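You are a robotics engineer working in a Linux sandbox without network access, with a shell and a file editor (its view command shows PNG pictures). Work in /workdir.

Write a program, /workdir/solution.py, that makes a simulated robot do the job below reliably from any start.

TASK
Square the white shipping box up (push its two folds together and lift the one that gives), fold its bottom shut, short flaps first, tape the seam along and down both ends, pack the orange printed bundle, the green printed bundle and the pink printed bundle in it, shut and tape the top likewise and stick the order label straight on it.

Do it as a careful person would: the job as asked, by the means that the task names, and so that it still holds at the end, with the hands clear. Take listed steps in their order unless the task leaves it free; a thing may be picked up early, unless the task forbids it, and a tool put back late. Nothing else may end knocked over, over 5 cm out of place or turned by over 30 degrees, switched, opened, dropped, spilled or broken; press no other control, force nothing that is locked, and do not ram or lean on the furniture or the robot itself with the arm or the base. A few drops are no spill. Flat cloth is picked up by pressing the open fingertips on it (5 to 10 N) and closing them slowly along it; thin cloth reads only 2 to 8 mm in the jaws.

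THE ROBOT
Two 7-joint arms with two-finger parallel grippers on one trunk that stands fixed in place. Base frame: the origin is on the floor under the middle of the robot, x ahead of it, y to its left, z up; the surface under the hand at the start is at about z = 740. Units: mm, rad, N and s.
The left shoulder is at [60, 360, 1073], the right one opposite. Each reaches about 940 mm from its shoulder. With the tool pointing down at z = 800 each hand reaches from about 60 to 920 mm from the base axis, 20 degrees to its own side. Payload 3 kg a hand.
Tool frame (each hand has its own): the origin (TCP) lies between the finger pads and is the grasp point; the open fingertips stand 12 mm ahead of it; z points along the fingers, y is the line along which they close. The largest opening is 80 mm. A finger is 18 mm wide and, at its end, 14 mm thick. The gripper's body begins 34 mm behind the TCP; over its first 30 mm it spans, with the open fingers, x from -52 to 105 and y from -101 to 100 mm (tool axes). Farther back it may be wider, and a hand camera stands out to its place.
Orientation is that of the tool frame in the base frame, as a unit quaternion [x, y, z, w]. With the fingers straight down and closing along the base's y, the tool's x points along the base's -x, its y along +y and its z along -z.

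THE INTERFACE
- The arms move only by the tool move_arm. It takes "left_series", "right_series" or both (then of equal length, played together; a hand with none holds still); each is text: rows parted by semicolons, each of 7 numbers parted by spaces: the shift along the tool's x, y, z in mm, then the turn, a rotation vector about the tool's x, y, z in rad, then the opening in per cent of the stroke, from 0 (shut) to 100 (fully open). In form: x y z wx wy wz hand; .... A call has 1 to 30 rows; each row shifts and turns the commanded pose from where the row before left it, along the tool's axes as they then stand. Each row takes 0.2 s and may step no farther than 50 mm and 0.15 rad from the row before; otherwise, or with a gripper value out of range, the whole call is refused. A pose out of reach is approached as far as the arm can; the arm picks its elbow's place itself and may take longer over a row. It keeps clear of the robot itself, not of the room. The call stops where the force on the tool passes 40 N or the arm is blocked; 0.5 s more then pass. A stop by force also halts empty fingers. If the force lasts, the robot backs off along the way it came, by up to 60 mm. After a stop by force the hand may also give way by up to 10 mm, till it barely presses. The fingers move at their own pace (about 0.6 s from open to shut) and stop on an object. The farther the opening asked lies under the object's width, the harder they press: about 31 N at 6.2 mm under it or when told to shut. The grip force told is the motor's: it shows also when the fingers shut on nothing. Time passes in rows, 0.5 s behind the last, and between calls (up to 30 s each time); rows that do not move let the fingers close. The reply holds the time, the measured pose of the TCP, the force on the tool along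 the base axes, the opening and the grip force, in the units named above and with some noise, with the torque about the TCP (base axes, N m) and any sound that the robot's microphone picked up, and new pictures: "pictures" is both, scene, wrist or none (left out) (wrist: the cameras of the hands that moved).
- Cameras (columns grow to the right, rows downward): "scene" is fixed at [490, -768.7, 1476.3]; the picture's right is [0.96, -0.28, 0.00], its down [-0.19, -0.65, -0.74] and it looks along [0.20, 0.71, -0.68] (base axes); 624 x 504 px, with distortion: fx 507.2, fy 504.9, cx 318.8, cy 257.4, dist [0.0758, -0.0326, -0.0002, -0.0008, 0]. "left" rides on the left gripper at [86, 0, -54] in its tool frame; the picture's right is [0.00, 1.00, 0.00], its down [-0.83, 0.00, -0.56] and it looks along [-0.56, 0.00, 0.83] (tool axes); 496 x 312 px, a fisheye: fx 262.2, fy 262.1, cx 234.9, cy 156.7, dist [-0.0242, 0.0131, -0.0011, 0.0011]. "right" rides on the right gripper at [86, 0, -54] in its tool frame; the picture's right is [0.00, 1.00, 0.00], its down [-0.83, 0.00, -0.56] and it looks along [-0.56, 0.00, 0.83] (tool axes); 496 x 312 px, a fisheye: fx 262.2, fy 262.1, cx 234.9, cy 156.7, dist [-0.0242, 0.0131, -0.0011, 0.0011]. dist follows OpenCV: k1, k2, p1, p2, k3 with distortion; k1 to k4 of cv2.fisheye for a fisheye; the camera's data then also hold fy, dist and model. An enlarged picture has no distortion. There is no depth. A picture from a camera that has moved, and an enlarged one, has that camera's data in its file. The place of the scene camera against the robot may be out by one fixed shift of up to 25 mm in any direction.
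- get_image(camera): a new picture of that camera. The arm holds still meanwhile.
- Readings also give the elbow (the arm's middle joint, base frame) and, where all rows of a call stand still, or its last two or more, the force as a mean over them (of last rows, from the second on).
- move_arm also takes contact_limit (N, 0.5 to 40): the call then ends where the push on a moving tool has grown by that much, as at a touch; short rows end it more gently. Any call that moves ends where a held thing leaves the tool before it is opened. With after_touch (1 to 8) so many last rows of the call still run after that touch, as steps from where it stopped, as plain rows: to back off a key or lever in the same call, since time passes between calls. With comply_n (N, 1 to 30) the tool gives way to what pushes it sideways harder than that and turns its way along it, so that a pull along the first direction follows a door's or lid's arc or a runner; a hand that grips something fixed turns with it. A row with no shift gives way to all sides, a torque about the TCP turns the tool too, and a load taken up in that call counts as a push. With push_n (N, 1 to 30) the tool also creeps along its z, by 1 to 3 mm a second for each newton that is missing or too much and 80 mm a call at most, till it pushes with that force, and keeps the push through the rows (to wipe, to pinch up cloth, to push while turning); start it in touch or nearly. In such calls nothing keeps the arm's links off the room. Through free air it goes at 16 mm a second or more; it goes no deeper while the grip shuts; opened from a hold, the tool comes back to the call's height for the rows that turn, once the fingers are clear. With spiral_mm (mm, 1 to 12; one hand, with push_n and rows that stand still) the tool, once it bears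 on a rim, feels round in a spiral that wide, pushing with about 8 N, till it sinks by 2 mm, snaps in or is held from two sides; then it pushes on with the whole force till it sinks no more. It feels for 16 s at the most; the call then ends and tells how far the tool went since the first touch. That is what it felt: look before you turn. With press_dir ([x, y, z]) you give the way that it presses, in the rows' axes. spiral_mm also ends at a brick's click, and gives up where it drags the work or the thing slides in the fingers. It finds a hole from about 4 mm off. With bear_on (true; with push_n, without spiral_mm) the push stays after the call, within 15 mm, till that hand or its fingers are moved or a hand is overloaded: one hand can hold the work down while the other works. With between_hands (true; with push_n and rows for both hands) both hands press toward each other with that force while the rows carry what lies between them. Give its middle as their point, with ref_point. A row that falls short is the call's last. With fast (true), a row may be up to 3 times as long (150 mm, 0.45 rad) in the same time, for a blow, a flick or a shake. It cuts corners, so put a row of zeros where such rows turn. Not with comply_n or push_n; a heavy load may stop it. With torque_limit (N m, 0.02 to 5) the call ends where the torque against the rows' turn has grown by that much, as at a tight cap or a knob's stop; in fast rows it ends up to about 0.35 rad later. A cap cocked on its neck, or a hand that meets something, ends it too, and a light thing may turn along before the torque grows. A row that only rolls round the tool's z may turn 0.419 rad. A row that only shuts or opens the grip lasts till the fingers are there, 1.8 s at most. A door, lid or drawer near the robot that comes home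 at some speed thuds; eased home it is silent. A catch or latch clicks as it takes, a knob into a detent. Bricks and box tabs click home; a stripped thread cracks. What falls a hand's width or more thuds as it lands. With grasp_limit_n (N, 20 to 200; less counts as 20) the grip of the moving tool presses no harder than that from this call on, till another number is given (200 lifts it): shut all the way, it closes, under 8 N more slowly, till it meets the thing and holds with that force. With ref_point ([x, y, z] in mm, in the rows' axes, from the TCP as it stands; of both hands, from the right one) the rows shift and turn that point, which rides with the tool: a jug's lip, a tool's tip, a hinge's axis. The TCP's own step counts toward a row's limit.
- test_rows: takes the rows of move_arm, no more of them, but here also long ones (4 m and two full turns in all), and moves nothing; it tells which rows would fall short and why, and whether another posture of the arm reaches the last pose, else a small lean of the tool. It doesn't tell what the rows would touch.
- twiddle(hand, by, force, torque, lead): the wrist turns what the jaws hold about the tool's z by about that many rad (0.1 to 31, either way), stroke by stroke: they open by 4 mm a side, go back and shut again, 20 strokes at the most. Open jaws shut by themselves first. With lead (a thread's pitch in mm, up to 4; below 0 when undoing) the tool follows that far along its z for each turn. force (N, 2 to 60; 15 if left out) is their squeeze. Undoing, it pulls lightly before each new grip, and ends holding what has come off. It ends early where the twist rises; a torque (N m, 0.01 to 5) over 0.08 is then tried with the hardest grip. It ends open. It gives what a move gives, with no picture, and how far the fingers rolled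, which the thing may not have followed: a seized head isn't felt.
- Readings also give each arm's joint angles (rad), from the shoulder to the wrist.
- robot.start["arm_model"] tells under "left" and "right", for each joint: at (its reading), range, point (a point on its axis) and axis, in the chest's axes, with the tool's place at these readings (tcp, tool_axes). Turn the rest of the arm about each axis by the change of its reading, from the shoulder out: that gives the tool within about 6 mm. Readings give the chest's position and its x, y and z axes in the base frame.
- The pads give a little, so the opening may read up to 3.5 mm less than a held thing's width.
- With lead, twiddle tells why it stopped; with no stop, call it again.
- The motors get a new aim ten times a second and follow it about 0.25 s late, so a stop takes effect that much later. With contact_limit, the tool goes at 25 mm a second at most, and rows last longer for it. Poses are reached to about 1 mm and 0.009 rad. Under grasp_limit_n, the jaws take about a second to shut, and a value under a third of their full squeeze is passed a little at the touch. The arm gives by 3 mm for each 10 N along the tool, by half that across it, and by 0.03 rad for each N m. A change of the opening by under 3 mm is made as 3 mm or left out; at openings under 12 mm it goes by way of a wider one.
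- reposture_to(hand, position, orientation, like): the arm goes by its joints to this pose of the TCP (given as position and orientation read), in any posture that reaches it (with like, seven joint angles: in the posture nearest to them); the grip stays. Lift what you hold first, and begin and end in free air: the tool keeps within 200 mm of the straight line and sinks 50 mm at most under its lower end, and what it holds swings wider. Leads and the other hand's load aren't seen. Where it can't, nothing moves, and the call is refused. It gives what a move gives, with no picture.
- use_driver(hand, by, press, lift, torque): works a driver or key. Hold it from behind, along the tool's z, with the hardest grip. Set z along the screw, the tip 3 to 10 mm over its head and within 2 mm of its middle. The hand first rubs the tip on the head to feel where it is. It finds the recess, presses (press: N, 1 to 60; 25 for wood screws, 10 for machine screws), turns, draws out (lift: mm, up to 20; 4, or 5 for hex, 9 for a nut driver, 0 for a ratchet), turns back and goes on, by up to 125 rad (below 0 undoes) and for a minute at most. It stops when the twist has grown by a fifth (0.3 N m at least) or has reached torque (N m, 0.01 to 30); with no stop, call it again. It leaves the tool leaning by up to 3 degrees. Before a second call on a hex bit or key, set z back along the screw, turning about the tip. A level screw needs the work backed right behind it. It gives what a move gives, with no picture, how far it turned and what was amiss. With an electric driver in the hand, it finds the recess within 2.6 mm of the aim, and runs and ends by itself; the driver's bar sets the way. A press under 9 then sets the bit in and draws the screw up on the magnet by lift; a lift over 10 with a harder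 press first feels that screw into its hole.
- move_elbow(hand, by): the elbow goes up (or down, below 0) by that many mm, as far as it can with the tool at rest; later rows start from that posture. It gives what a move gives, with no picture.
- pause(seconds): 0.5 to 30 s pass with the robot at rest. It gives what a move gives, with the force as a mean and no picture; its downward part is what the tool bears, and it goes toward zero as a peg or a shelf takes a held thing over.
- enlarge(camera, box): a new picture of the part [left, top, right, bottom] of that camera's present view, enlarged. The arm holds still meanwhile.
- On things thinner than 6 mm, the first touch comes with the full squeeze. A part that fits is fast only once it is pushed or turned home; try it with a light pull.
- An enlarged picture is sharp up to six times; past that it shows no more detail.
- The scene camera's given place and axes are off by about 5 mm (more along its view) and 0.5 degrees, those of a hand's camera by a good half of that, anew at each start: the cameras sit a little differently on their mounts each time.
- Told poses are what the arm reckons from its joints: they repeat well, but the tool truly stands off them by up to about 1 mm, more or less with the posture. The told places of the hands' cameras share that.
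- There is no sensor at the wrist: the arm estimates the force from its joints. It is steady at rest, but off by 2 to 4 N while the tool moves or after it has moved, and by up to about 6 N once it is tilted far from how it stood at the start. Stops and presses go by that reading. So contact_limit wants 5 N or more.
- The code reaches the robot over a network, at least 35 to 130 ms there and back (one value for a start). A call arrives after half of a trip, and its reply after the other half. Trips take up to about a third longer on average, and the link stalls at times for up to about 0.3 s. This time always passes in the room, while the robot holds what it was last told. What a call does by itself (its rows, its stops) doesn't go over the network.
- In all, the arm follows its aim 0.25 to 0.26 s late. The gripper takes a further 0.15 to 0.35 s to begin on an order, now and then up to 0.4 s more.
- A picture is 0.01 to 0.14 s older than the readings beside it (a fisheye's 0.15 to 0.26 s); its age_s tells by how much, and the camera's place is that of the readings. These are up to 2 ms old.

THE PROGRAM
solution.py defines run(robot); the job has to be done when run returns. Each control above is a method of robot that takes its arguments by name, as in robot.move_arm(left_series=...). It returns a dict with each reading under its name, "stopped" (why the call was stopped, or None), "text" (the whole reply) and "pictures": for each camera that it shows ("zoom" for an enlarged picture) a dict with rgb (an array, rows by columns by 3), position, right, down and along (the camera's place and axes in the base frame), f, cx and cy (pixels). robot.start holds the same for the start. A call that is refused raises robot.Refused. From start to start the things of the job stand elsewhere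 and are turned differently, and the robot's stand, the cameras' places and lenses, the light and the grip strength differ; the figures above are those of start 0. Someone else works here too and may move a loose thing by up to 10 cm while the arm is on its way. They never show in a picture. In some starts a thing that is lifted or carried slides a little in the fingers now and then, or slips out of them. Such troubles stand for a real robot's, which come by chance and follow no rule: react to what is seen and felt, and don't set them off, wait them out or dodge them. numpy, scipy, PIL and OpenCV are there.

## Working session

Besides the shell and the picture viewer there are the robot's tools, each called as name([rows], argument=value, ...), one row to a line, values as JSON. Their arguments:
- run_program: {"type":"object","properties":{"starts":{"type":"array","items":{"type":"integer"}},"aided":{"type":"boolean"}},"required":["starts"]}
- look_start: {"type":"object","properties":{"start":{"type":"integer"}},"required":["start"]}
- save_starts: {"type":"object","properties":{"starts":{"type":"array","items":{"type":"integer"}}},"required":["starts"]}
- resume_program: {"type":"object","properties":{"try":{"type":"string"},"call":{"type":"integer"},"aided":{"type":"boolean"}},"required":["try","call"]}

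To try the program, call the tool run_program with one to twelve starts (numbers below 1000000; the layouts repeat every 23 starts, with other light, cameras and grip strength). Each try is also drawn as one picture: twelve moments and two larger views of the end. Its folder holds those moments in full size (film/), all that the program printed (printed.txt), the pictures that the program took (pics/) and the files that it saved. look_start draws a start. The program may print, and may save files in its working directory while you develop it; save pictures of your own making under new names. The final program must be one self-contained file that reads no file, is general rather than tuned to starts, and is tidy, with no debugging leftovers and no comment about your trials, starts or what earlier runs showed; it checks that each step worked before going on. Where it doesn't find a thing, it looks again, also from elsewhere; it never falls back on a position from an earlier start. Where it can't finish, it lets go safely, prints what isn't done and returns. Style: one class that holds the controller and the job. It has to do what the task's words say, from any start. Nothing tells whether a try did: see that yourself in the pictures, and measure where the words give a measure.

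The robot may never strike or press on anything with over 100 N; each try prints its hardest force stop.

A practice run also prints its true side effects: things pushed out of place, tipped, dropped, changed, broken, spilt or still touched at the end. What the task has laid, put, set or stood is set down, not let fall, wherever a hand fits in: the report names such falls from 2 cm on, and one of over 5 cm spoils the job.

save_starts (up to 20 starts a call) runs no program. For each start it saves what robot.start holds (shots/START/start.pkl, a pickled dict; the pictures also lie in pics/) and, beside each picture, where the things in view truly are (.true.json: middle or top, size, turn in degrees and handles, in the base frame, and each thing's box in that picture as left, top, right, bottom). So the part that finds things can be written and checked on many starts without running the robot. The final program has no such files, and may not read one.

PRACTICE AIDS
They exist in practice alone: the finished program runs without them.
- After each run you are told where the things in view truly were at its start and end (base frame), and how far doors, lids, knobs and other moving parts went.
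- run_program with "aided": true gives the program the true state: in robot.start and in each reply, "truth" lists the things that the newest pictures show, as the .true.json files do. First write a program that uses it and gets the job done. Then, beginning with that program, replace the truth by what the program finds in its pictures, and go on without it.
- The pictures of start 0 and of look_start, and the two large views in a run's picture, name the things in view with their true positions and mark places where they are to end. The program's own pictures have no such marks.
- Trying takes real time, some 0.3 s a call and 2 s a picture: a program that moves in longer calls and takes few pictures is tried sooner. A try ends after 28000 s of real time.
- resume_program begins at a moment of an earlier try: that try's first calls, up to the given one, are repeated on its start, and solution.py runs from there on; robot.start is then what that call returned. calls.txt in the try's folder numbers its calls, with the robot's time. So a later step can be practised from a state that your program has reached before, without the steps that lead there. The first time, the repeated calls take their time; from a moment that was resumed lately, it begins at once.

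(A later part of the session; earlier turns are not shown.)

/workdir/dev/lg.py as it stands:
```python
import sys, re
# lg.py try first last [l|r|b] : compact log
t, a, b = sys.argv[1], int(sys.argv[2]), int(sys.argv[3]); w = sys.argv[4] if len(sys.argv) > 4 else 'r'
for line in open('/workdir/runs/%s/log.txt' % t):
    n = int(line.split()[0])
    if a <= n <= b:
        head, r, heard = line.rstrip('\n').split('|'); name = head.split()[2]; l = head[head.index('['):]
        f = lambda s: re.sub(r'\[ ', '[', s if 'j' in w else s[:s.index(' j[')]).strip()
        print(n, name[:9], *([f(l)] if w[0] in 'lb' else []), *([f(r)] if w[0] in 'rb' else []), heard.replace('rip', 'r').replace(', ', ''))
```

run_program(starts=[25,28,30,34,35,40,29,33], aided=true)

```text
start 25: the program ran to its end; ended at 1052 s after 396 calls; force stops 0; side effects: none; picture: runs/098_start25/film.png
truly, at the start (base frame, mm): white shipping box middle [724.0, 63.0, 742.0], turned -93.0 degrees; orange printed bundle middle [747.0, 253.0, 754.0], turned -5.0 degrees; white shipping box inside top [685.0, 65.0, 823.0], turned -93.0 degrees; green printed bundle middle [790.0, 336.0, 754.0], turned 5.0 degrees; pink printed bundle middle [821.0, 405.0, 754.0], turned -180.0 degrees; order label middle [797.0, -504.0, 815.0], turned -75.0 degrees; white shipping box back bottom flap middle [631.0, -93.0, 751.0], turned to 0.0 degrees (shut 90.0, open 0.0); white shipping box back wall middle [717.0, -97.0, 751.0], turned to 178.0 degrees (shut 90.0, open 0.0); white shipping box front bottom flap middle [638.0, 67.0, 742.0], turned to 0.0 degrees (shut 90.0, open 0.0); white shipping box back top flap middle [803.0, -101.0, 751.0], turned to 0.0 degrees (shut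 90.0, open 0.0); white shipping box left bottom flap middle [644.0, 122.0, 748.0], turned to 0.0 degrees (shut 90.0, open 0.0); red tape gun middle [751.0, -307.0, 769.0], turned 5.0 degrees; white shipping box left wall middle [727.0, 118.0, 748.0], turned to 2.0 degrees (shut 90.0, open 0.0); white shipping box front top flap middle [810.0, 59.0, 742.0], turned to 0.0 degrees (shut 90.0, open 0.0); white shipping box left top flap middle [809.0, 114.0, 748.0], turned to 0.0 degrees (shut 90.0, open 0.0)
truly, at the end (base frame, mm): white shipping box middle [642.0, -128.0, 787.0], turned 169.0 degrees; order label middle [643.0, -84.0, 835.0], turned -100.0 degrees; white shipping box front top flap middle [650.0, -88.0, 833.0], turned to 90.2 degrees (shut 90.0, open 0.0); white shipping box right top flap middle [562.0, -28.0, 829.0], turned to 89.9 degrees (shut 90.0, open 0.0); white shipping box back top flap middle [663.0, -7.0, 833.0], turned to 90.2 degrees (shut 90.0, open 0.0); white shipping box right wall middle [522.0, -20.0, 787.0], turned to 88.9 degrees (shut 90.0, open 0.0); red tape gun middle [752.0, -309.0, 769.0], turned 5.0 degrees; white shipping box left top flap middle [751.0, -67.0, 829.0], turned to 89.9 degrees (shut 90.0, open 0.0)
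truly, parts that move: white shipping box back bottom flap turns from 90 (shut) to 0 (open) degrees: 0 at the start, -0.1 to 90.4 on the way, 90 at the end; white shipping box back wall turns from 90 (shut) to 0 (open) degrees: 178 at the start, 45 to 178 on the way, 91.1 at the end; white shipping box front bottom flap turns from 90 (shut) to 0 (open) degrees: 0 at the start, 0 to 90.4 on the way, 90 at the end; white shipping box back top flap turns from 90 (shut) to 0 (open) degrees: 0 at the start, -145.6 to 90.3 on the way, 90.2 at the end; white shipping box left bottom flap turns from 90 (shut) to 0 (open) degrees: 0 at the start, 0 to 151.3 on the way, 89.7 at the end; white shipping box left wall turns from 90 (shut) to 0 (open) degrees: 2 at the start, 2 to 135 on the way, 88.9 at the end; white shipping box front top flap turns from 90 (shut) to 0 (open) degrees: 0 at the start, -147.7 to 90.3 on the way, 90.2 at the end; white shipping box left top flap turns from 90 (shut) to 0 (open) degrees: 0 at the start, 0 to 122.7 on the way, 89.9 at the end
RETRY lay_in the pink bundle is not in the fingers;
pink v26 1.00 e[ 1 -2 -1] MOVED [-12.4 -78.    0. ]
== end 396 {'left': (0.8, 'j4', 395), 'right': (0.81, 'j4', 396)}

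start 28: the program ran to its end; ended at 1083 s after 398 calls; force stops 0; side effects: none; picture: runs/098_start28/film.png
truly, at the start (base frame, mm): white shipping box middle [680.0, 23.0, 742.0], turned -74.0 degrees; orange printed bundle middle [897.0, 216.0, 754.0], turned 180.0 degrees; white shipping box inside top [642.0, 12.0, 823.0], turned -74.0 degrees; green printed bundle middle [805.0, 300.0, 754.0], turned 4.0 degrees; pink printed bundle middle [834.0, 398.0, 754.0], turned 165.0 degrees; order label middle [875.0, -541.0, 815.0], turned -110.0 degrees; white shipping box back bottom flap middle [641.0, -154.0, 751.0], turned to 0.0 degrees (shut 90.0, open 0.0); white shipping box right bottom flap middle [660.0, -206.0, 745.0], turned to -0.0 degrees (shut 90.0, open 0.0); white shipping box back wall middle [724.0, -130.0, 751.0], turned to 178.0 degrees (shut 90.0, open 0.0); white shipping box right wall middle [739.0, -183.0, 745.0], turned to 2.0 degrees (shut 90.0, open 0.0); red tape gun middle [773.0, -357.0, 769.0], turned 2.0 degrees; white shipping box front bottom flap middle [597.0, 0.0, 742.0], turned to 0.0 degrees (shut 90.0, open 0.0); white shipping box left wall middle [664.0, 76.0, 748.0], turned to 2.0 degrees (shut 90.0, open 0.0); white shipping box back top flap middle [807.0, -106.0, 751.0], turned to 0.0 degrees (shut 90.0, open 0.0); white shipping box right top flap middle [818.0, -161.0, 745.0], turned to -0.0 degrees (shut 90.0, open 0.0); white shipping box left bottom flap middle [585.0, 54.0, 748.0], turned to 0.0 degrees (shut 90.0, open 0.0)
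truly, at the end (base frame, mm): white shipping box middle [672.0, -150.0, 787.0], turned 165.0 degrees; order label middle [675.0, -104.0, 835.0], turned -104.0 degrees; white shipping box front top flap middle [682.0, -111.0, 833.0], turned to 90.2 degrees (shut 90.0, open 0.0); white shipping box right top flap middle [597.0, -45.0, 829.0], turned to 89.9 degrees (shut 90.0, open 0.0); white shipping box right wall middle [558.0, -36.0, 787.0], turned to 88.2 degrees (shut 90.0, open 0.0); white shipping box back top flap middle [698.0, -30.0, 833.0], turned to 90.2 degrees (shut 90.0, open 0.0); white shipping box left top flap middle [783.0, -96.0, 829.0], turned to 89.9 degrees (shut 90.0, open 0.0)
truly, parts that move: white shipping box back bottom flap turns from 90 (shut) to 0 (open) degrees: 0 at the start, -0.3 to 90.5 on the way, 90 at the end; white shipping box right bottom flap turns from 90 (shut) to 0 (open) degrees: -0 at the start, -0 to 155.6 on the way, 89.7 at the end; white shipping box back wall turns from 90 (shut) to 0 (open) degrees: 178 at the start, 45 to 178 on the way, 91.8 at the end; white shipping box right wall turns from 90 (shut) to 0 (open) degrees: 2 at the start, 2 to 135 on the way, 88.2 at the end; white shipping box front bottom flap turns from 90 (shut) to 0 (open) degrees: 0 at the start, -0.1 to 90.4 on the way, 90 at the end; white shipping box left wall turns from 90 (shut) to 0 (open) degrees: 2 at the start, 2 to 135 on the way, 88.2 at the end; white shipping box back top flap turns from 90 (shut) to 0 (open) degrees: 0 at the start, -145.2 to 90.3 on the way, 90.2 at the end; white shipping box right top flap turns from 90 (shut) to 0 (open) degrees: -0 at the start, -0 to 124.4 on the way, 89.9 at the end
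!! call 208 stopped in row 6 (left hand): the held thing left the tool; the commanded pose is now the measured one []
!! thud at 208
RETRY lay_in stopped in row 6 (left hand): the held thing left the tool; the commanded pose is now the measured one;
green v22 0.98 e[-1 -1  0] MOVED [-14.6 -18.  -14.4]
== end 398 {'left': (0.8, 'j4', 397), 'right': (0.81, 'j4', 398)}

start 30: the program ran to its end; ended at 1019 s after 377 calls; force stops 1, the hardest at 40 N; side effects: none; picture: runs/098_start30/film.png
truly, at the start (base frame, mm): white shipping box middle [666.0, 113.0, 742.0], turned -86.0 degrees; orange printed bundle middle [733.0, 300.0, 754.0], turned -4.0 degrees; white shipping box inside top [627.0, 111.0, 823.0], turned -86.0 degrees; green printed bundle middle [843.0, 400.0, 754.0], turned 2.0 degrees; pink printed bundle middle [779.0, 493.0, 754.0], turned -15.0 degrees; order label middle [897.0, -426.0, 815.0], turned -92.0 degrees; white shipping box back bottom flap middle [590.0, -52.0, 751.0], turned to 0.0 degrees (shut 90.0, open 0.0); white shipping box back wall middle [676.0, -47.0, 751.0], turned to 178.0 degrees (shut 90.0, open 0.0); white shipping box front bottom flap middle [580.0, 108.0, 742.0], turned to 0.0 degrees (shut 90.0, open 0.0); white shipping box left bottom flap middle [581.0, 163.0, 748.0], turned to 0.0 degrees (shut 90.0, open 0.0); white shipping box back top flap middle [762.0, -41.0, 751.0], turned to 0.0 degrees (shut 90.0, open 0.0); white shipping box left wall middle [663.0, 168.0, 748.0], turned to 2.0 degrees (shut 90.0, open 0.0); white shipping box front top flap middle [752.0, 118.0, 742.0], turned to 0.0 degrees (shut 90.0, open 0.0); white shipping box left top flap middle [745.0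, 173.0, 748.0], turned to 0.0 degrees (shut 90.0, open 0.0)
truly, at the end (base frame, mm): white shipping box middle [667.0, -84.0, 787.0], turned 165.0 degrees; order label middle [682.0, -42.0, 835.0], turned -105.0 degrees; white shipping box right top flap middle [597.0, 20.0, 829.0], turned to 89.9 degrees (shut 90.0, open 0.0); white shipping box front top flap middle [678.0, -44.0, 833.0], turned to 90.2 degrees (shut 90.0, open 0.0); white shipping box right wall middle [558.0, 32.0, 787.0], turned to 90.2 degrees (shut 90.0, open 0.0); white shipping box back top flap middle [701.0, 35.0, 833.0], turned to 90.2 degrees (shut 90.0, open 0.0)
truly, parts that move: white shipping box back bottom flap turns from 90 (shut) to 0 (open) degrees: 0 at the start, 0 to 90.4 on the way, 90 at the end; white shipping box back wall turns from 90 (shut) to 0 (open) degrees: 178 at the start, 45 to 178 on the way, 89.8 at the end; white shipping box front bottom flap turns from 90 (shut) to 0 (open) degrees: 0 at the start, -0.4 to 90.4 on the way, 90 at the end; white shipping box left bottom flap turns from 90 (shut) to 0 (open) degrees: 0 at the start, 0 to 151.9 on the way, 89.8 at the end; white shipping box back top flap turns from 90 (shut) to 0 (open) degrees: 0 at the start, -142.2 to 90.3 on the way, 90.2 at the end; white shipping box left wall turns from 90 (shut) to 0 (open) degrees: 2 at the start, 2 to 135 on the way, 90.2 at the end; white shipping box front top flap turns from 90 (shut) to 0 (open) degrees: 0 at the start, -148.7 to 90.3 on the way, 90.2 at the end; white shipping box left top flap turns from 90 (shut) to 0 (open) degrees: 0 at the start, 0 to 122.7 on the way, 89.9 at the end
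!! call 344 stopped in row 1 (right hand): the force on the tool passed its limit at 40 N (the readings are from after the stop); the commanded pose is now the measured one []
== end 377 {'left': (0.8, 'j4', 376), 'right': (0.81, 'j4', 377)}

start 34: the program ran to its end; ended at 1034 s after 377 calls; force stops 0; side effects: none; picture: runs/098_start34/film.png
truly, at the start (base frame, mm): orange printed bundle middle [777.0, 271.0, 754.0], turned 3.0 degrees; white shipping box inside top [696.0, 88.0, 823.0], turned -87.0 degrees; green printed bundle middle [734.0, 340.0, 754.0], turned -1.0 degrees; pink printed bundle middle [707.0, 462.0, 754.0], turned 148.0 degrees; order label middle [731.0, -485.0, 815.0], turned -102.0 degrees; white shipping box back bottom flap middle [657.0, -73.0, 751.0], turned to 0.0 degrees (shut 90.0, open 0.0); white shipping box right bottom flap middle [663.0, -128.0, 745.0], turned to -0.0 degrees (shut 90.0, open 0.0); white shipping box left bottom flap middle [651.0, 142.0, 748.0], turned to 0.0 degrees (shut 90.0, open 0.0); white shipping box back wall middle [743.0, -69.0, 751.0], turned to 178.0 degrees (shut 90.0, open 0.0); white shipping box right wall middle [746.0, -125.0, 745.0], turned to 2.0 degrees (shut 90.0, open 0.0); white shipping box front bottom flap middle [649.0, 86.0, 742.0], turned to 0.0 degrees (shut 90.0, open 0.0); red tape gun middle [741.0, -297.0, 769.0], turned -6.0 degrees; white shipping box left wall middle [733.0, 145.0, 748.0], turned to 2.0 degrees (shut 90.0, open 0.0); white shipping box right top flap middle [828.0, -121.0, 745.0], turned to -0.0 degrees (shut 90.0, open 0.0); white shipping box back top flap middle [829.0, -66.0, 751.0], turned to 0.0 degrees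 (shut 90.0, open 0.0)
truly, at the end (base frame, mm): white shipping box middle [635.0, -115.0, 787.0], turned 169.0 degrees; order label middle [641.0, -71.0, 835.0], turned -101.0 degrees; white shipping box front top flap middle [644.0, -75.0, 833.0], turned to 90.2 degrees (shut 90.0, open 0.0); white shipping box right top flap middle [557.0, -15.0, 829.0], turned to 89.9 degrees (shut 90.0, open 0.0); red tape gun middle [739.0, -297.0, 769.0], turned -6.0 degrees; white shipping box back top flap middle [658.0, 6.0, 833.0], turned to 90.2 degrees (shut 90.0, open 0.0); white shipping box left top flap middle [745.0, -54.0, 829.0], turned to 89.9 degrees (shut 90.0, open 0.0)
truly, parts that move: white shipping box back bottom flap turns from 90 (shut) to 0 (open) degrees: 0 at the start, -0.5 to 90.4 on the way, 90 at the end; white shipping box right bottom flap turns from 90 (shut) to 0 (open) degrees: -0 at the start, -0 to 153.6 on the way, 89.7 at the end; white shipping box left bottom flap turns from 90 (shut) to 0 (open) degrees: 0 at the start, 0 to 151 on the way, 89.7 at the end; white shipping box back wall turns from 90 (shut) to 0 (open) degrees: 178 at the start, 45 to 178 on the way, 90.6 at the end; white shipping box right wall turns from 90 (shut) to 0 (open) degrees: 2 at the start, 2 to 135 on the way, 89.4 at the end; white shipping box front bottom flap turns from 90 (shut) to 0 (open) degrees: 0 at the start, 0 to 90.4 on the way, 90 at the end; white shipping box left wall turns from 90 (shut) to 0 (open) degrees: 2 at the start, 2 to 135 on the way, 89.4 at the end; white shipping box right top flap turns from 90 (shut) to 0 (open) degrees: -0 at the start, -0 to 125.2 on the way, 89.9 at the end
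== end 377 {'left': (0.81, 'j4', 377), 'right': (0.81, 'j4', 377)}

start 35: the program ran to its end; ended at 1102 s after 422 calls; force stops 2, the hardest at 40 N; side effects: none; picture: runs/098_start35/film.png
truly, at the start (base frame, mm): white shipping box middle [697.0, 0.0, 742.0], turned -77.0 degrees; orange printed bundle middle [865.0, 190.0, 754.0], turned 176.0 degrees; white shipping box inside top [659.0, -9.0, 823.0], turned -77.0 degrees; green printed bundle middle [837.0, 299.0, 754.0], turned -8.0 degrees; pink printed bundle middle [776.0, 466.0, 754.0], turned -23.0 degrees; order label middle [715.0, -538.0, 815.0], turned -98.0 degrees; white shipping box back bottom flap middle [649.0, -175.0, 751.0], turned to 0.0 degrees (shut 90.0, open 0.0); white shipping box front bottom flap middle [613.0, -20.0, 742.0], turned to 0.0 degrees (shut 90.0, open 0.0); white shipping box left bottom flap middle [604.0, 35.0, 748.0], turned to 0.0 degrees (shut 90.0, open 0.0); white shipping box right bottom flap middle [666.0, -228.0, 745.0], turned to -0.0 degrees (shut 90.0, open 0.0); white shipping box back wall middle [733.0, -156.0, 751.0], turned to 178.0 degrees (shut 90.0, open 0.0); white shipping box left wall middle [685.0, 53.0, 748.0], turned to 2.0 degrees (shut 90.0, open 0.0); white shipping box right wall middle [746.0, -210.0, 745.0], turned to 2.0 degrees (shut 90.0, open 0.0); white shipping box back top flap middle [818.0, -136.0, 751.0], turned to 0.0 degrees (shut 90.0, open 0.0); white shipping box front top flap middle [781.0, 19.0, 742.0], turned to 0.0 degrees (shut 90.0, open 0.0)
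truly, at the end (base frame, mm): white shipping box middle [671.0, -146.0, 787.0], turned 166.0 degrees; order label middle [674.0, -99.0, 835.0], turned -104.0 degrees; white shipping box front top flap middle [681.0, -107.0, 833.0], turned to 89.7 degrees (shut 90.0, open 0.0); white shipping box right top flap middle [597.0, -43.0, 829.0], turned to 89.7 degrees (shut 90.0, open 0.0); white shipping box right wall middle [558.0, -33.0, 787.0], turned to 89.3 degrees (shut 90.0, open 0.0); white shipping box back top flap middle [700.0, -27.0, 833.0], turned to 89.8 degrees (shut 90.0, open 0.0)
truly, parts that move: white shipping box back bottom flap turns from 90 (shut) to 0 (open) degrees: 0 at the start, 0 to 90.5 on the way, 90 at the end; white shipping box front bottom flap turns from 90 (shut) to 0 (open) degrees: 0 at the start, -0.3 to 90.5 on the way, 90 at the end; white shipping box left bottom flap turns from 90 (shut) to 0 (open) degrees: 0 at the start, 0 to 153.3 on the way, 89.7 at the end; white shipping box right bottom flap turns from 90 (shut) to 0 (open) degrees: -0 at the start, -0 to 153.9 on the way, 89.7 at the end; white shipping box back wall turns from 90 (shut) to 0 (open) degrees: 178 at the start, 45 to 178 on the way, 90.7 at the end; white shipping box left wall turns from 90 (shut) to 0 (open) degrees: 2 at the start, 2 to 135 on the way, 89.3 at the end; white shipping box right wall turns from 90 (shut) to 0 (open) degrees: 2 at the start, 2 to 135 on the way, 89.3 at the end; white shipping box back top flap turns from 90 (shut) to 0 (open) degrees: 0 at the start, -145.2 to 90.3 on the way, 89.8 at the end
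RETRY lay_in the pink bundle is not in the fingers;
pink v26 1.00 e[-1  0  0] MOVED [-74.4 -60.6  -0.8]
!! call 312 stopped in row 8 (right hand): the held thing left the tool; the commanded pose is now the measured one []
!! call 315 stopped in row 2 (left hand): the force on the tool passed its limit at 40 N (the readings are from after the stop); the commanded pose is now the measured one []
gun v33 0.99 [ 701. -401.   18.] MOVED [ 20.4 -33.6  12.9]
!! call 389 stopped in row 2 (right hand): the force on the tool passed its limit at 40 N (the readings are from after the stop); the commanded pose is now the measured one []
== end 422 {'left': (0.81, 'j4', 422), 'right': (0.81, 'j4', 422)}

start 40: the program ran to its end; ended at 1067 s after 389 calls; force stops 0; side effects: none; picture: runs/098_start40/film.png
truly, at the start (base frame, mm): white shipping box middle [679.0, -3.0, 742.0], turned -85.0 degrees; orange printed bundle middle [758.0, 202.0, 754.0], turned -1.0 degrees; white shipping box inside top [640.0, -6.0, 823.0], turned -85.0 degrees; green printed bundle middle [782.0, 281.0, 754.0], turned -2.0 degrees; pink printed bundle middle [839.0, 389.0, 754.0], turned -16.0 degrees; order label middle [785.0, -551.0, 815.0], turned -85.0 degrees; white shipping box back bottom flap middle [606.0, -169.0, 751.0], turned to 0.0 degrees (shut 90.0, open 0.0); white shipping box right bottom flap middle [614.0, -224.0, 745.0], turned to -0.0 degrees (shut 90.0, open 0.0); white shipping box front bottom flap middle [593.0, -10.0, 742.0], turned to 0.0 degrees (shut 90.0, open 0.0); white shipping box back wall middle [692.0, -162.0, 751.0], turned to 178.0 degrees (shut 90.0, open 0.0); white shipping box left bottom flap middle [593.0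, 46.0, 748.0], turned to 0.0 degrees (shut 90.0, open 0.0); white shipping box right wall middle [697.0, -217.0, 745.0], turned to 2.0 degrees (shut 90.0, open 0.0); white shipping box left wall middle [675.0, 52.0, 748.0], turned to 2.0 degrees (shut 90.0, open 0.0); white shipping box left top flap middle [757.0, 59.0, 748.0], turned to 0.0 degrees (shut 90.0, open 0.0); white shipping box back top flap middle [778.0, -155.0, 751.0], turned to 0.0 degrees (shut 90.0, open 0.0); white shipping box front top flap middle [765.0, 4.0, 742.0], turned to 0.0 degrees (shut 90.0, open 0.0)
truly, at the end (base frame, mm): white shipping box middle [663.0, -143.0, 788.0], turned 164.0 degrees; order label middle [677.0, -100.0, 835.0], turned -104.0 degrees; white shipping box front top flap middle [674.0, -104.0, 833.0], turned to 90.2 degrees (shut 90.0, open 0.0); white shipping box right top flap middle [591.0, -37.0, 830.0], turned to 89.9 degrees (shut 90.0, open 0.0); white shipping box right wall middle [552.0, -27.0, 788.0], turned to 88.8 degrees (shut 90.0, open 0.0); white shipping box back top flap middle [693.0, -24.0, 833.0], turned to 90.2 degrees (shut 90.0, open 0.0); white shipping box left top flap middle [776.0, -91.0, 830.0], turned to 89.9 degrees (shut 90.0, open 0.0)
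truly, parts that move: white shipping box back bottom flap turns from 90 (shut) to 0 (open) degrees: 0 at the start, 0 to 90.4 on the way, 89.2 at the end; white shipping box right bottom flap turns from 90 (shut) to 0 (open) degrees: -0 at the start, -0 to 152.6 on the way, 89.7 at the end; white shipping box front bottom flap turns from 90 (shut) to 0 (open) degrees: 0 at the start, 0 to 90.4 on the way, 89.7 at the end; white shipping box back wall turns from 90 (shut) to 0 (open) degrees: 178 at the start, 45 to 178 on the way, 91.2 at the end; white shipping box left bottom flap turns from 90 (shut) to 0 (open) degrees: 0 at the start, 0 to 152.2 on the way, 89.6 at the end; white shipping box right wall turns from 90 (shut) to 0 (open) degrees: 2 at the start, 2 to 135 on the way, 88.8 at the end; white shipping box left wall turns from 90 (shut) to 0 (open) degrees: 2 at the start, 2 to 135 on the way, 88.8 at the end; white shipping box left top flap turns from 90 (shut) to 0 (open) degrees: 0 at the start, 0 to 128.9 on the way, 89.9 at the end
== end 389 {'left': (0.81, 'j4', 388), 'right': (0.8, 'j4', 389)}

start 29: the program ran to its end; ended at 1054 s after 397 calls; force stops 0; side effects: none; picture: runs/098_start29/film.png
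truly, at the start (base frame, mm): white shipping box middle [753.0, 70.0, 742.0], turned -90.0 degrees; orange printed bundle middle [778.0, 265.0, 754.0], turned 1.0 degrees; white shipping box inside top [713.0, 70.0, 823.0], turned -90.0 degrees; green printed bundle middle [784.0, 340.0, 754.0], turned -1.0 degrees; pink printed bundle middle [742.0, 463.0, 754.0], turned -19.0 degrees; order label middle [823.0, -465.0, 815.0], turned -90.0 degrees; white shipping box back bottom flap middle [667.0, -90.0, 751.0], turned to 0.0 degrees (shut 90.0, open 0.0); white shipping box back wall middle [753.0, -90.0, 751.0], turned to 178.0 degrees (shut 90.0, open 0.0); white shipping box front bottom flap middle [667.0, 70.0, 742.0], turned to 0.0 degrees (shut 90.0, open 0.0); white shipping box left bottom flap middle [671.0, 125.0, 748.0], turned to 0.0 degrees (shut 90.0, open 0.0); white shipping box back top flap middle [839.0, -90.0, 751.0], turned to 0.0 degrees (shut 90.0, open 0.0); red tape gun middle [792.0, -326.0, 769.0], turned 2.0 degrees; white shipping box left wall middle [753.0, 125.0, 748.0], turned to 2.0 degrees (shut 90.0, open 0.0); white shipping box left top flap middle [835.0, 125.0, 748.0], turned to 0.0 degrees (shut 90.0, open 0.0); white shipping box front top flap middle [839.0, 70.0, 742.0], turned to 0.0 degrees (shut 90.0, open 0.0)
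truly, at the end (base frame, mm): white shipping box middle [672.0, -102.0, 787.0], turned 165.0 degrees; order label middle [682.0, -59.0, 835.0], turned -105.0 degrees; white shipping box front top flap middle [682.0, -63.0, 833.0], turned to 90.2 degrees (shut 90.0, open 0.0); white shipping box right top flap middle [599.0, 4.0, 829.0], turned to 89.9 degrees (shut 90.0, open 0.0); white shipping box back top flap middle [701.0, 18.0, 833.0], turned to 90.2 degrees (shut 90.0, open 0.0); white shipping box right wall middle [560.0, 14.0, 787.0], turned to 88.8 degrees (shut 90.0, open 0.0)
truly, parts that move: white shipping box back bottom flap turns from 90 (shut) to 0 (open) degrees: 0 at the start, -0.7 to 90.4 on the way, 89.5 at the end; white shipping box back wall turns from 90 (shut) to 0 (open) degrees: 178 at the start, 45 to 178 on the way, 91.2 at the end; white shipping box front bottom flap turns from 90 (shut) to 0 (open) degrees: 0 at the start, -0.2 to 90.4 on the way, 89.9 at the end; white shipping box left bottom flap turns from 90 (shut) to 0 (open) degrees: 0 at the start, 0 to 151.9 on the way, 89.7 at the end; white shipping box back top flap turns from 90 (shut) to 0 (open) degrees: 0 at the start, -146.8 to 90.3 on the way, 90.2 at the end; white shipping box left wall turns from 90 (shut) to 0 (open) degrees: 2 at the start, 2 to 135 on the way, 88.8 at the end; white shipping box left top flap turns from 90 (shut) to 0 (open) degrees: 0 at the start, 0 to 128 on the way, 89.9 at the end; white shipping box front top flap turns from 90 (shut) to 0 (open) degrees: 0 at the start, -146.8 to 90.3 on the way, 90.2 at the end
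== end 397 {'left': (0.81, 'j4', 397), 'right': (0.81, 'j4', 397)}

start 33: the program ran to its end; ended at 1072 s after 388 calls; force stops 1, the hardest at 40 N; side effects: none; picture: runs/098_start33/film.png
truly, at the start (base frame, mm): white shipping box middle [728.0, 143.0, 742.0], turned -99.0 degrees; orange printed bundle middle [744.0, 346.0, 754.0], turned -174.0 degrees; white shipping box inside top [689.0, 150.0, 823.0], turned -99.0 degrees; green printed bundle middle [785.0, 444.0, 754.0], turned -1.0 degrees; pink printed bundle middle [719.0, 562.0, 754.0], turned 160.0 degrees; order label middle [756.0, -412.0, 815.0], turned -81.0 degrees; white shipping box back bottom flap middle [617.0, -1.0, 751.0], turned to 0.0 degrees (shut 90.0, open 0.0); white shipping box right bottom flap middle [612.0, -56.0, 745.0], turned to -0.0 degrees (shut 90.0, open 0.0); white shipping box back wall middle [702.0, -15.0, 751.0], turned to 178.0 degrees (shut 90.0, open 0.0); white shipping box left bottom flap middle [655.0, 211.0, 748.0], turned to 0.0 degrees (shut 90.0, open 0.0); white shipping box right wall middle [693.0, -69.0, 745.0], turned to 2.0 degrees (shut 90.0, open 0.0); white shipping box front bottom flap middle [642.0, 157.0, 742.0], turned to 0.0 degrees (shut 90.0, open 0.0); white shipping box left wall middle [737.0, 198.0, 748.0], turned to 2.0 degrees (shut 90.0, open 0.0); white shipping box back top flap middle [787.0, -28.0, 751.0], turned to 0.0 degrees (shut 90.0, open 0.0); white shipping box right top flap middle [774.0, -82.0, 745.0], turned to -0.0 degrees (shut 90.0, open 0.0); red tape gun middle [779.0, -245.0, 769.0], turned 5.0 degrees
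truly, at the end (base frame, mm): white shipping box middle [645.0, -55.0, 788.0], turned 169.0 degrees; order label middle [646.0, -12.0, 835.0], turned -100.0 degrees; white shipping box right top flap middle [562.0, 45.0, 829.0], turned to 89.9 degrees (shut 90.0, open 0.0); white shipping box back top flap middle [661.0, 67.0, 833.0], turned to 90.2 degrees (shut 90.0, open 0.0); white shipping box back wall middle [669.0, 107.0, 787.0], turned to 92.3 degrees (shut 90.0, open 0.0); white shipping box right wall middle [522.0, 51.0, 788.0], turned to 87.7 degrees (shut 90.0, open 0.0); white shipping box front top flap middle [652.0, -15.0, 833.0], turned to 90.2 degrees (shut 90.0, open 0.0)
truly, parts that move: white shipping box back bottom flap turns from 90 (shut) to 0 (open) degrees: 0 at the start, -1 to 90.4 on the way, 89.3 at the end; white shipping box right bottom flap turns from 90 (shut) to 0 (open) degrees: -0 at the start, -0 to 154.9 on the way, 89.7 at the end; white shipping box back wall turns from 90 (shut) to 0 (open) degrees: 178 at the start, 45 to 178 on the way, 92.3 at the end; white shipping box left bottom flap turns from 90 (shut) to 0 (open) degrees: 0 at the start, 0 to 154.2 on the way, 89.7 at the end; white shipping box right wall turns from 90 (shut) to 0 (open) degrees: 2 at the start, 2 to 135 on the way, 87.7 at the end; white shipping box front bottom flap turns from 90 (shut) to 0 (open) degrees: 0 at the start, -0.3 to 90.4 on the way, 89.8 at the end; white shipping box left wall turns from 90 (shut) to 0 (open) degrees: 2 at the start, 2 to 135 on the way, 87.7 at the end; white shipping box back top flap turns from 90 (shut) to 0 (open) degrees: 0 at the start, -144.8 to 90.3 on the way, 90.2 at the end
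!! call 355 stopped in row 1 (right hand): the force on the tool passed its limit at 40 N (the readings are from after the stop); the commanded pose is now the measured one []
== end 388 {'left': (0.81, 'j4', 388), 'right': (0.81, 'j4', 388)}
```

```bash
cd /workdir; python3 dev/lg.py 098_start30 340 347 r | cut -c1-100; echo; python3 dev/lg.py 098_start33 353 357 r | cut -c1-100;echo;  python3 dev/lg.py 098_start35 387 391 r | cut -c1-100;echo;  python3 dev/lg.py 098_start35 310 318 b | cut -c1-140; grep -h "label at" runs/098*/detail.txt | sed 's/.*label at//' | cut -c1-24 | tr '\n' ';'
```

```text
340 look [847 -423 1020] f[-0.8 -3.2 -1.1] w56  
341 travel [753 -420 964] f[-1.9 -1.7 -0.5] w40  
342 peel_labe [822 -422 842] f[-3.6 -2.9 -1.3] w40  
343 peel_labe [848 -423 827] f[-4. -2.5 -1.5] w40  
344 grip [847 -423 834] f[-0.9 -2.5 5.3] w0  
345 peel_labe [842 -423 844] f[-2.2 -2.8 -2.3] w0  
346 peel_labe [847 -424 943] f[-4.3 -4. -1.4] w0  
347 peel_labe [804 -422 1039] f[-2.6 -4.1 -1.8] w0  

353 peel_labe [680 -423 843] f[-0.3 0.2 0.2] w40  
354 peel_labe [705 -419 826] f[-0.7 1.6 1.9] w40  
355 grip [708 -419 833] f[-2.8 1.9 4.4] w0  
356 peel_labe [702 -421 846] f[0.5 1.7 -0.3] w0  
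357 peel_labe [706 -420 946] f[0.5 1.5 -1.1] w0  

387 peel_labe [639 -529 843] f[-0.2 0.5 -2.4] w40  
388 peel_labe [665 -533 827] f[-3.3 0.2 -1.9] w40  
389 grip [667 -533 832] f[-2.9 -0.1 0. ] w0  
390 peel_labe [662 -532 846] f[-2.5 0.8 -3.2] w0  
391 peel_labe [666 -533 945] f[-2.5 0.6 -2. ] w0  

310 grip_gun [578 -38 848] f[-3.5 1.8 15.8] w48 [751 -361 771] f[-1.8 1.9 -3. ] w29  
311 grip [578 -38 848] f[-3.1 1.6 16.2] w48 [751 -361 770] f[-2. 1.5 -1.5] w22  
312 fetch_gun [578 -38 851] f[-0.1 1.6 7.1] w48 [747 -361 865] f[0. 0.8 -0.5] w0  
313 grip [578 -38 851] f[-0.8 2. 8.2] w48 [746 -361 864] f[-0.1 0.5 -0.5] w56  
314 rise [578 -38 851] f[-0.7 2.2 8.2] w48 [747 -361 900] f[0.3 0.8 -3.3] w56  
315 fetch_gun [578 -38 850] f[1.3 0.3 6.1] w48 [747 -361 900] f[-0.5 0.5 -3.2] w56  
316 rise [578 -38 851] f[0. 1.4 7.7] w48 [746 -361 1100] f[0. 2.1 -1.7] w56  
317 repose [578 -38 850] f[-0.4 1.9 7.6] w48 [521 -300 1130] f[0.3 1.4 -1.1] w56  
318 fetch_gun [578 -38 847] f[-2.3 1.8 20.4] w48 [520 -300 1130] f[0. 0.8 -1.3] w56  
 -6 -39 835.0 0.81284064; -5 -37 835.0 -0.2131614; 0 -38 835.0 -0.30121905; 4 -39 835.0 0.348323963; -3 -38 835.0 0.03079293; -1 -38 835.0 0.04521207; -8 -36 835.0 0.18876558; 5 -38 835.0 1.652322397;
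```

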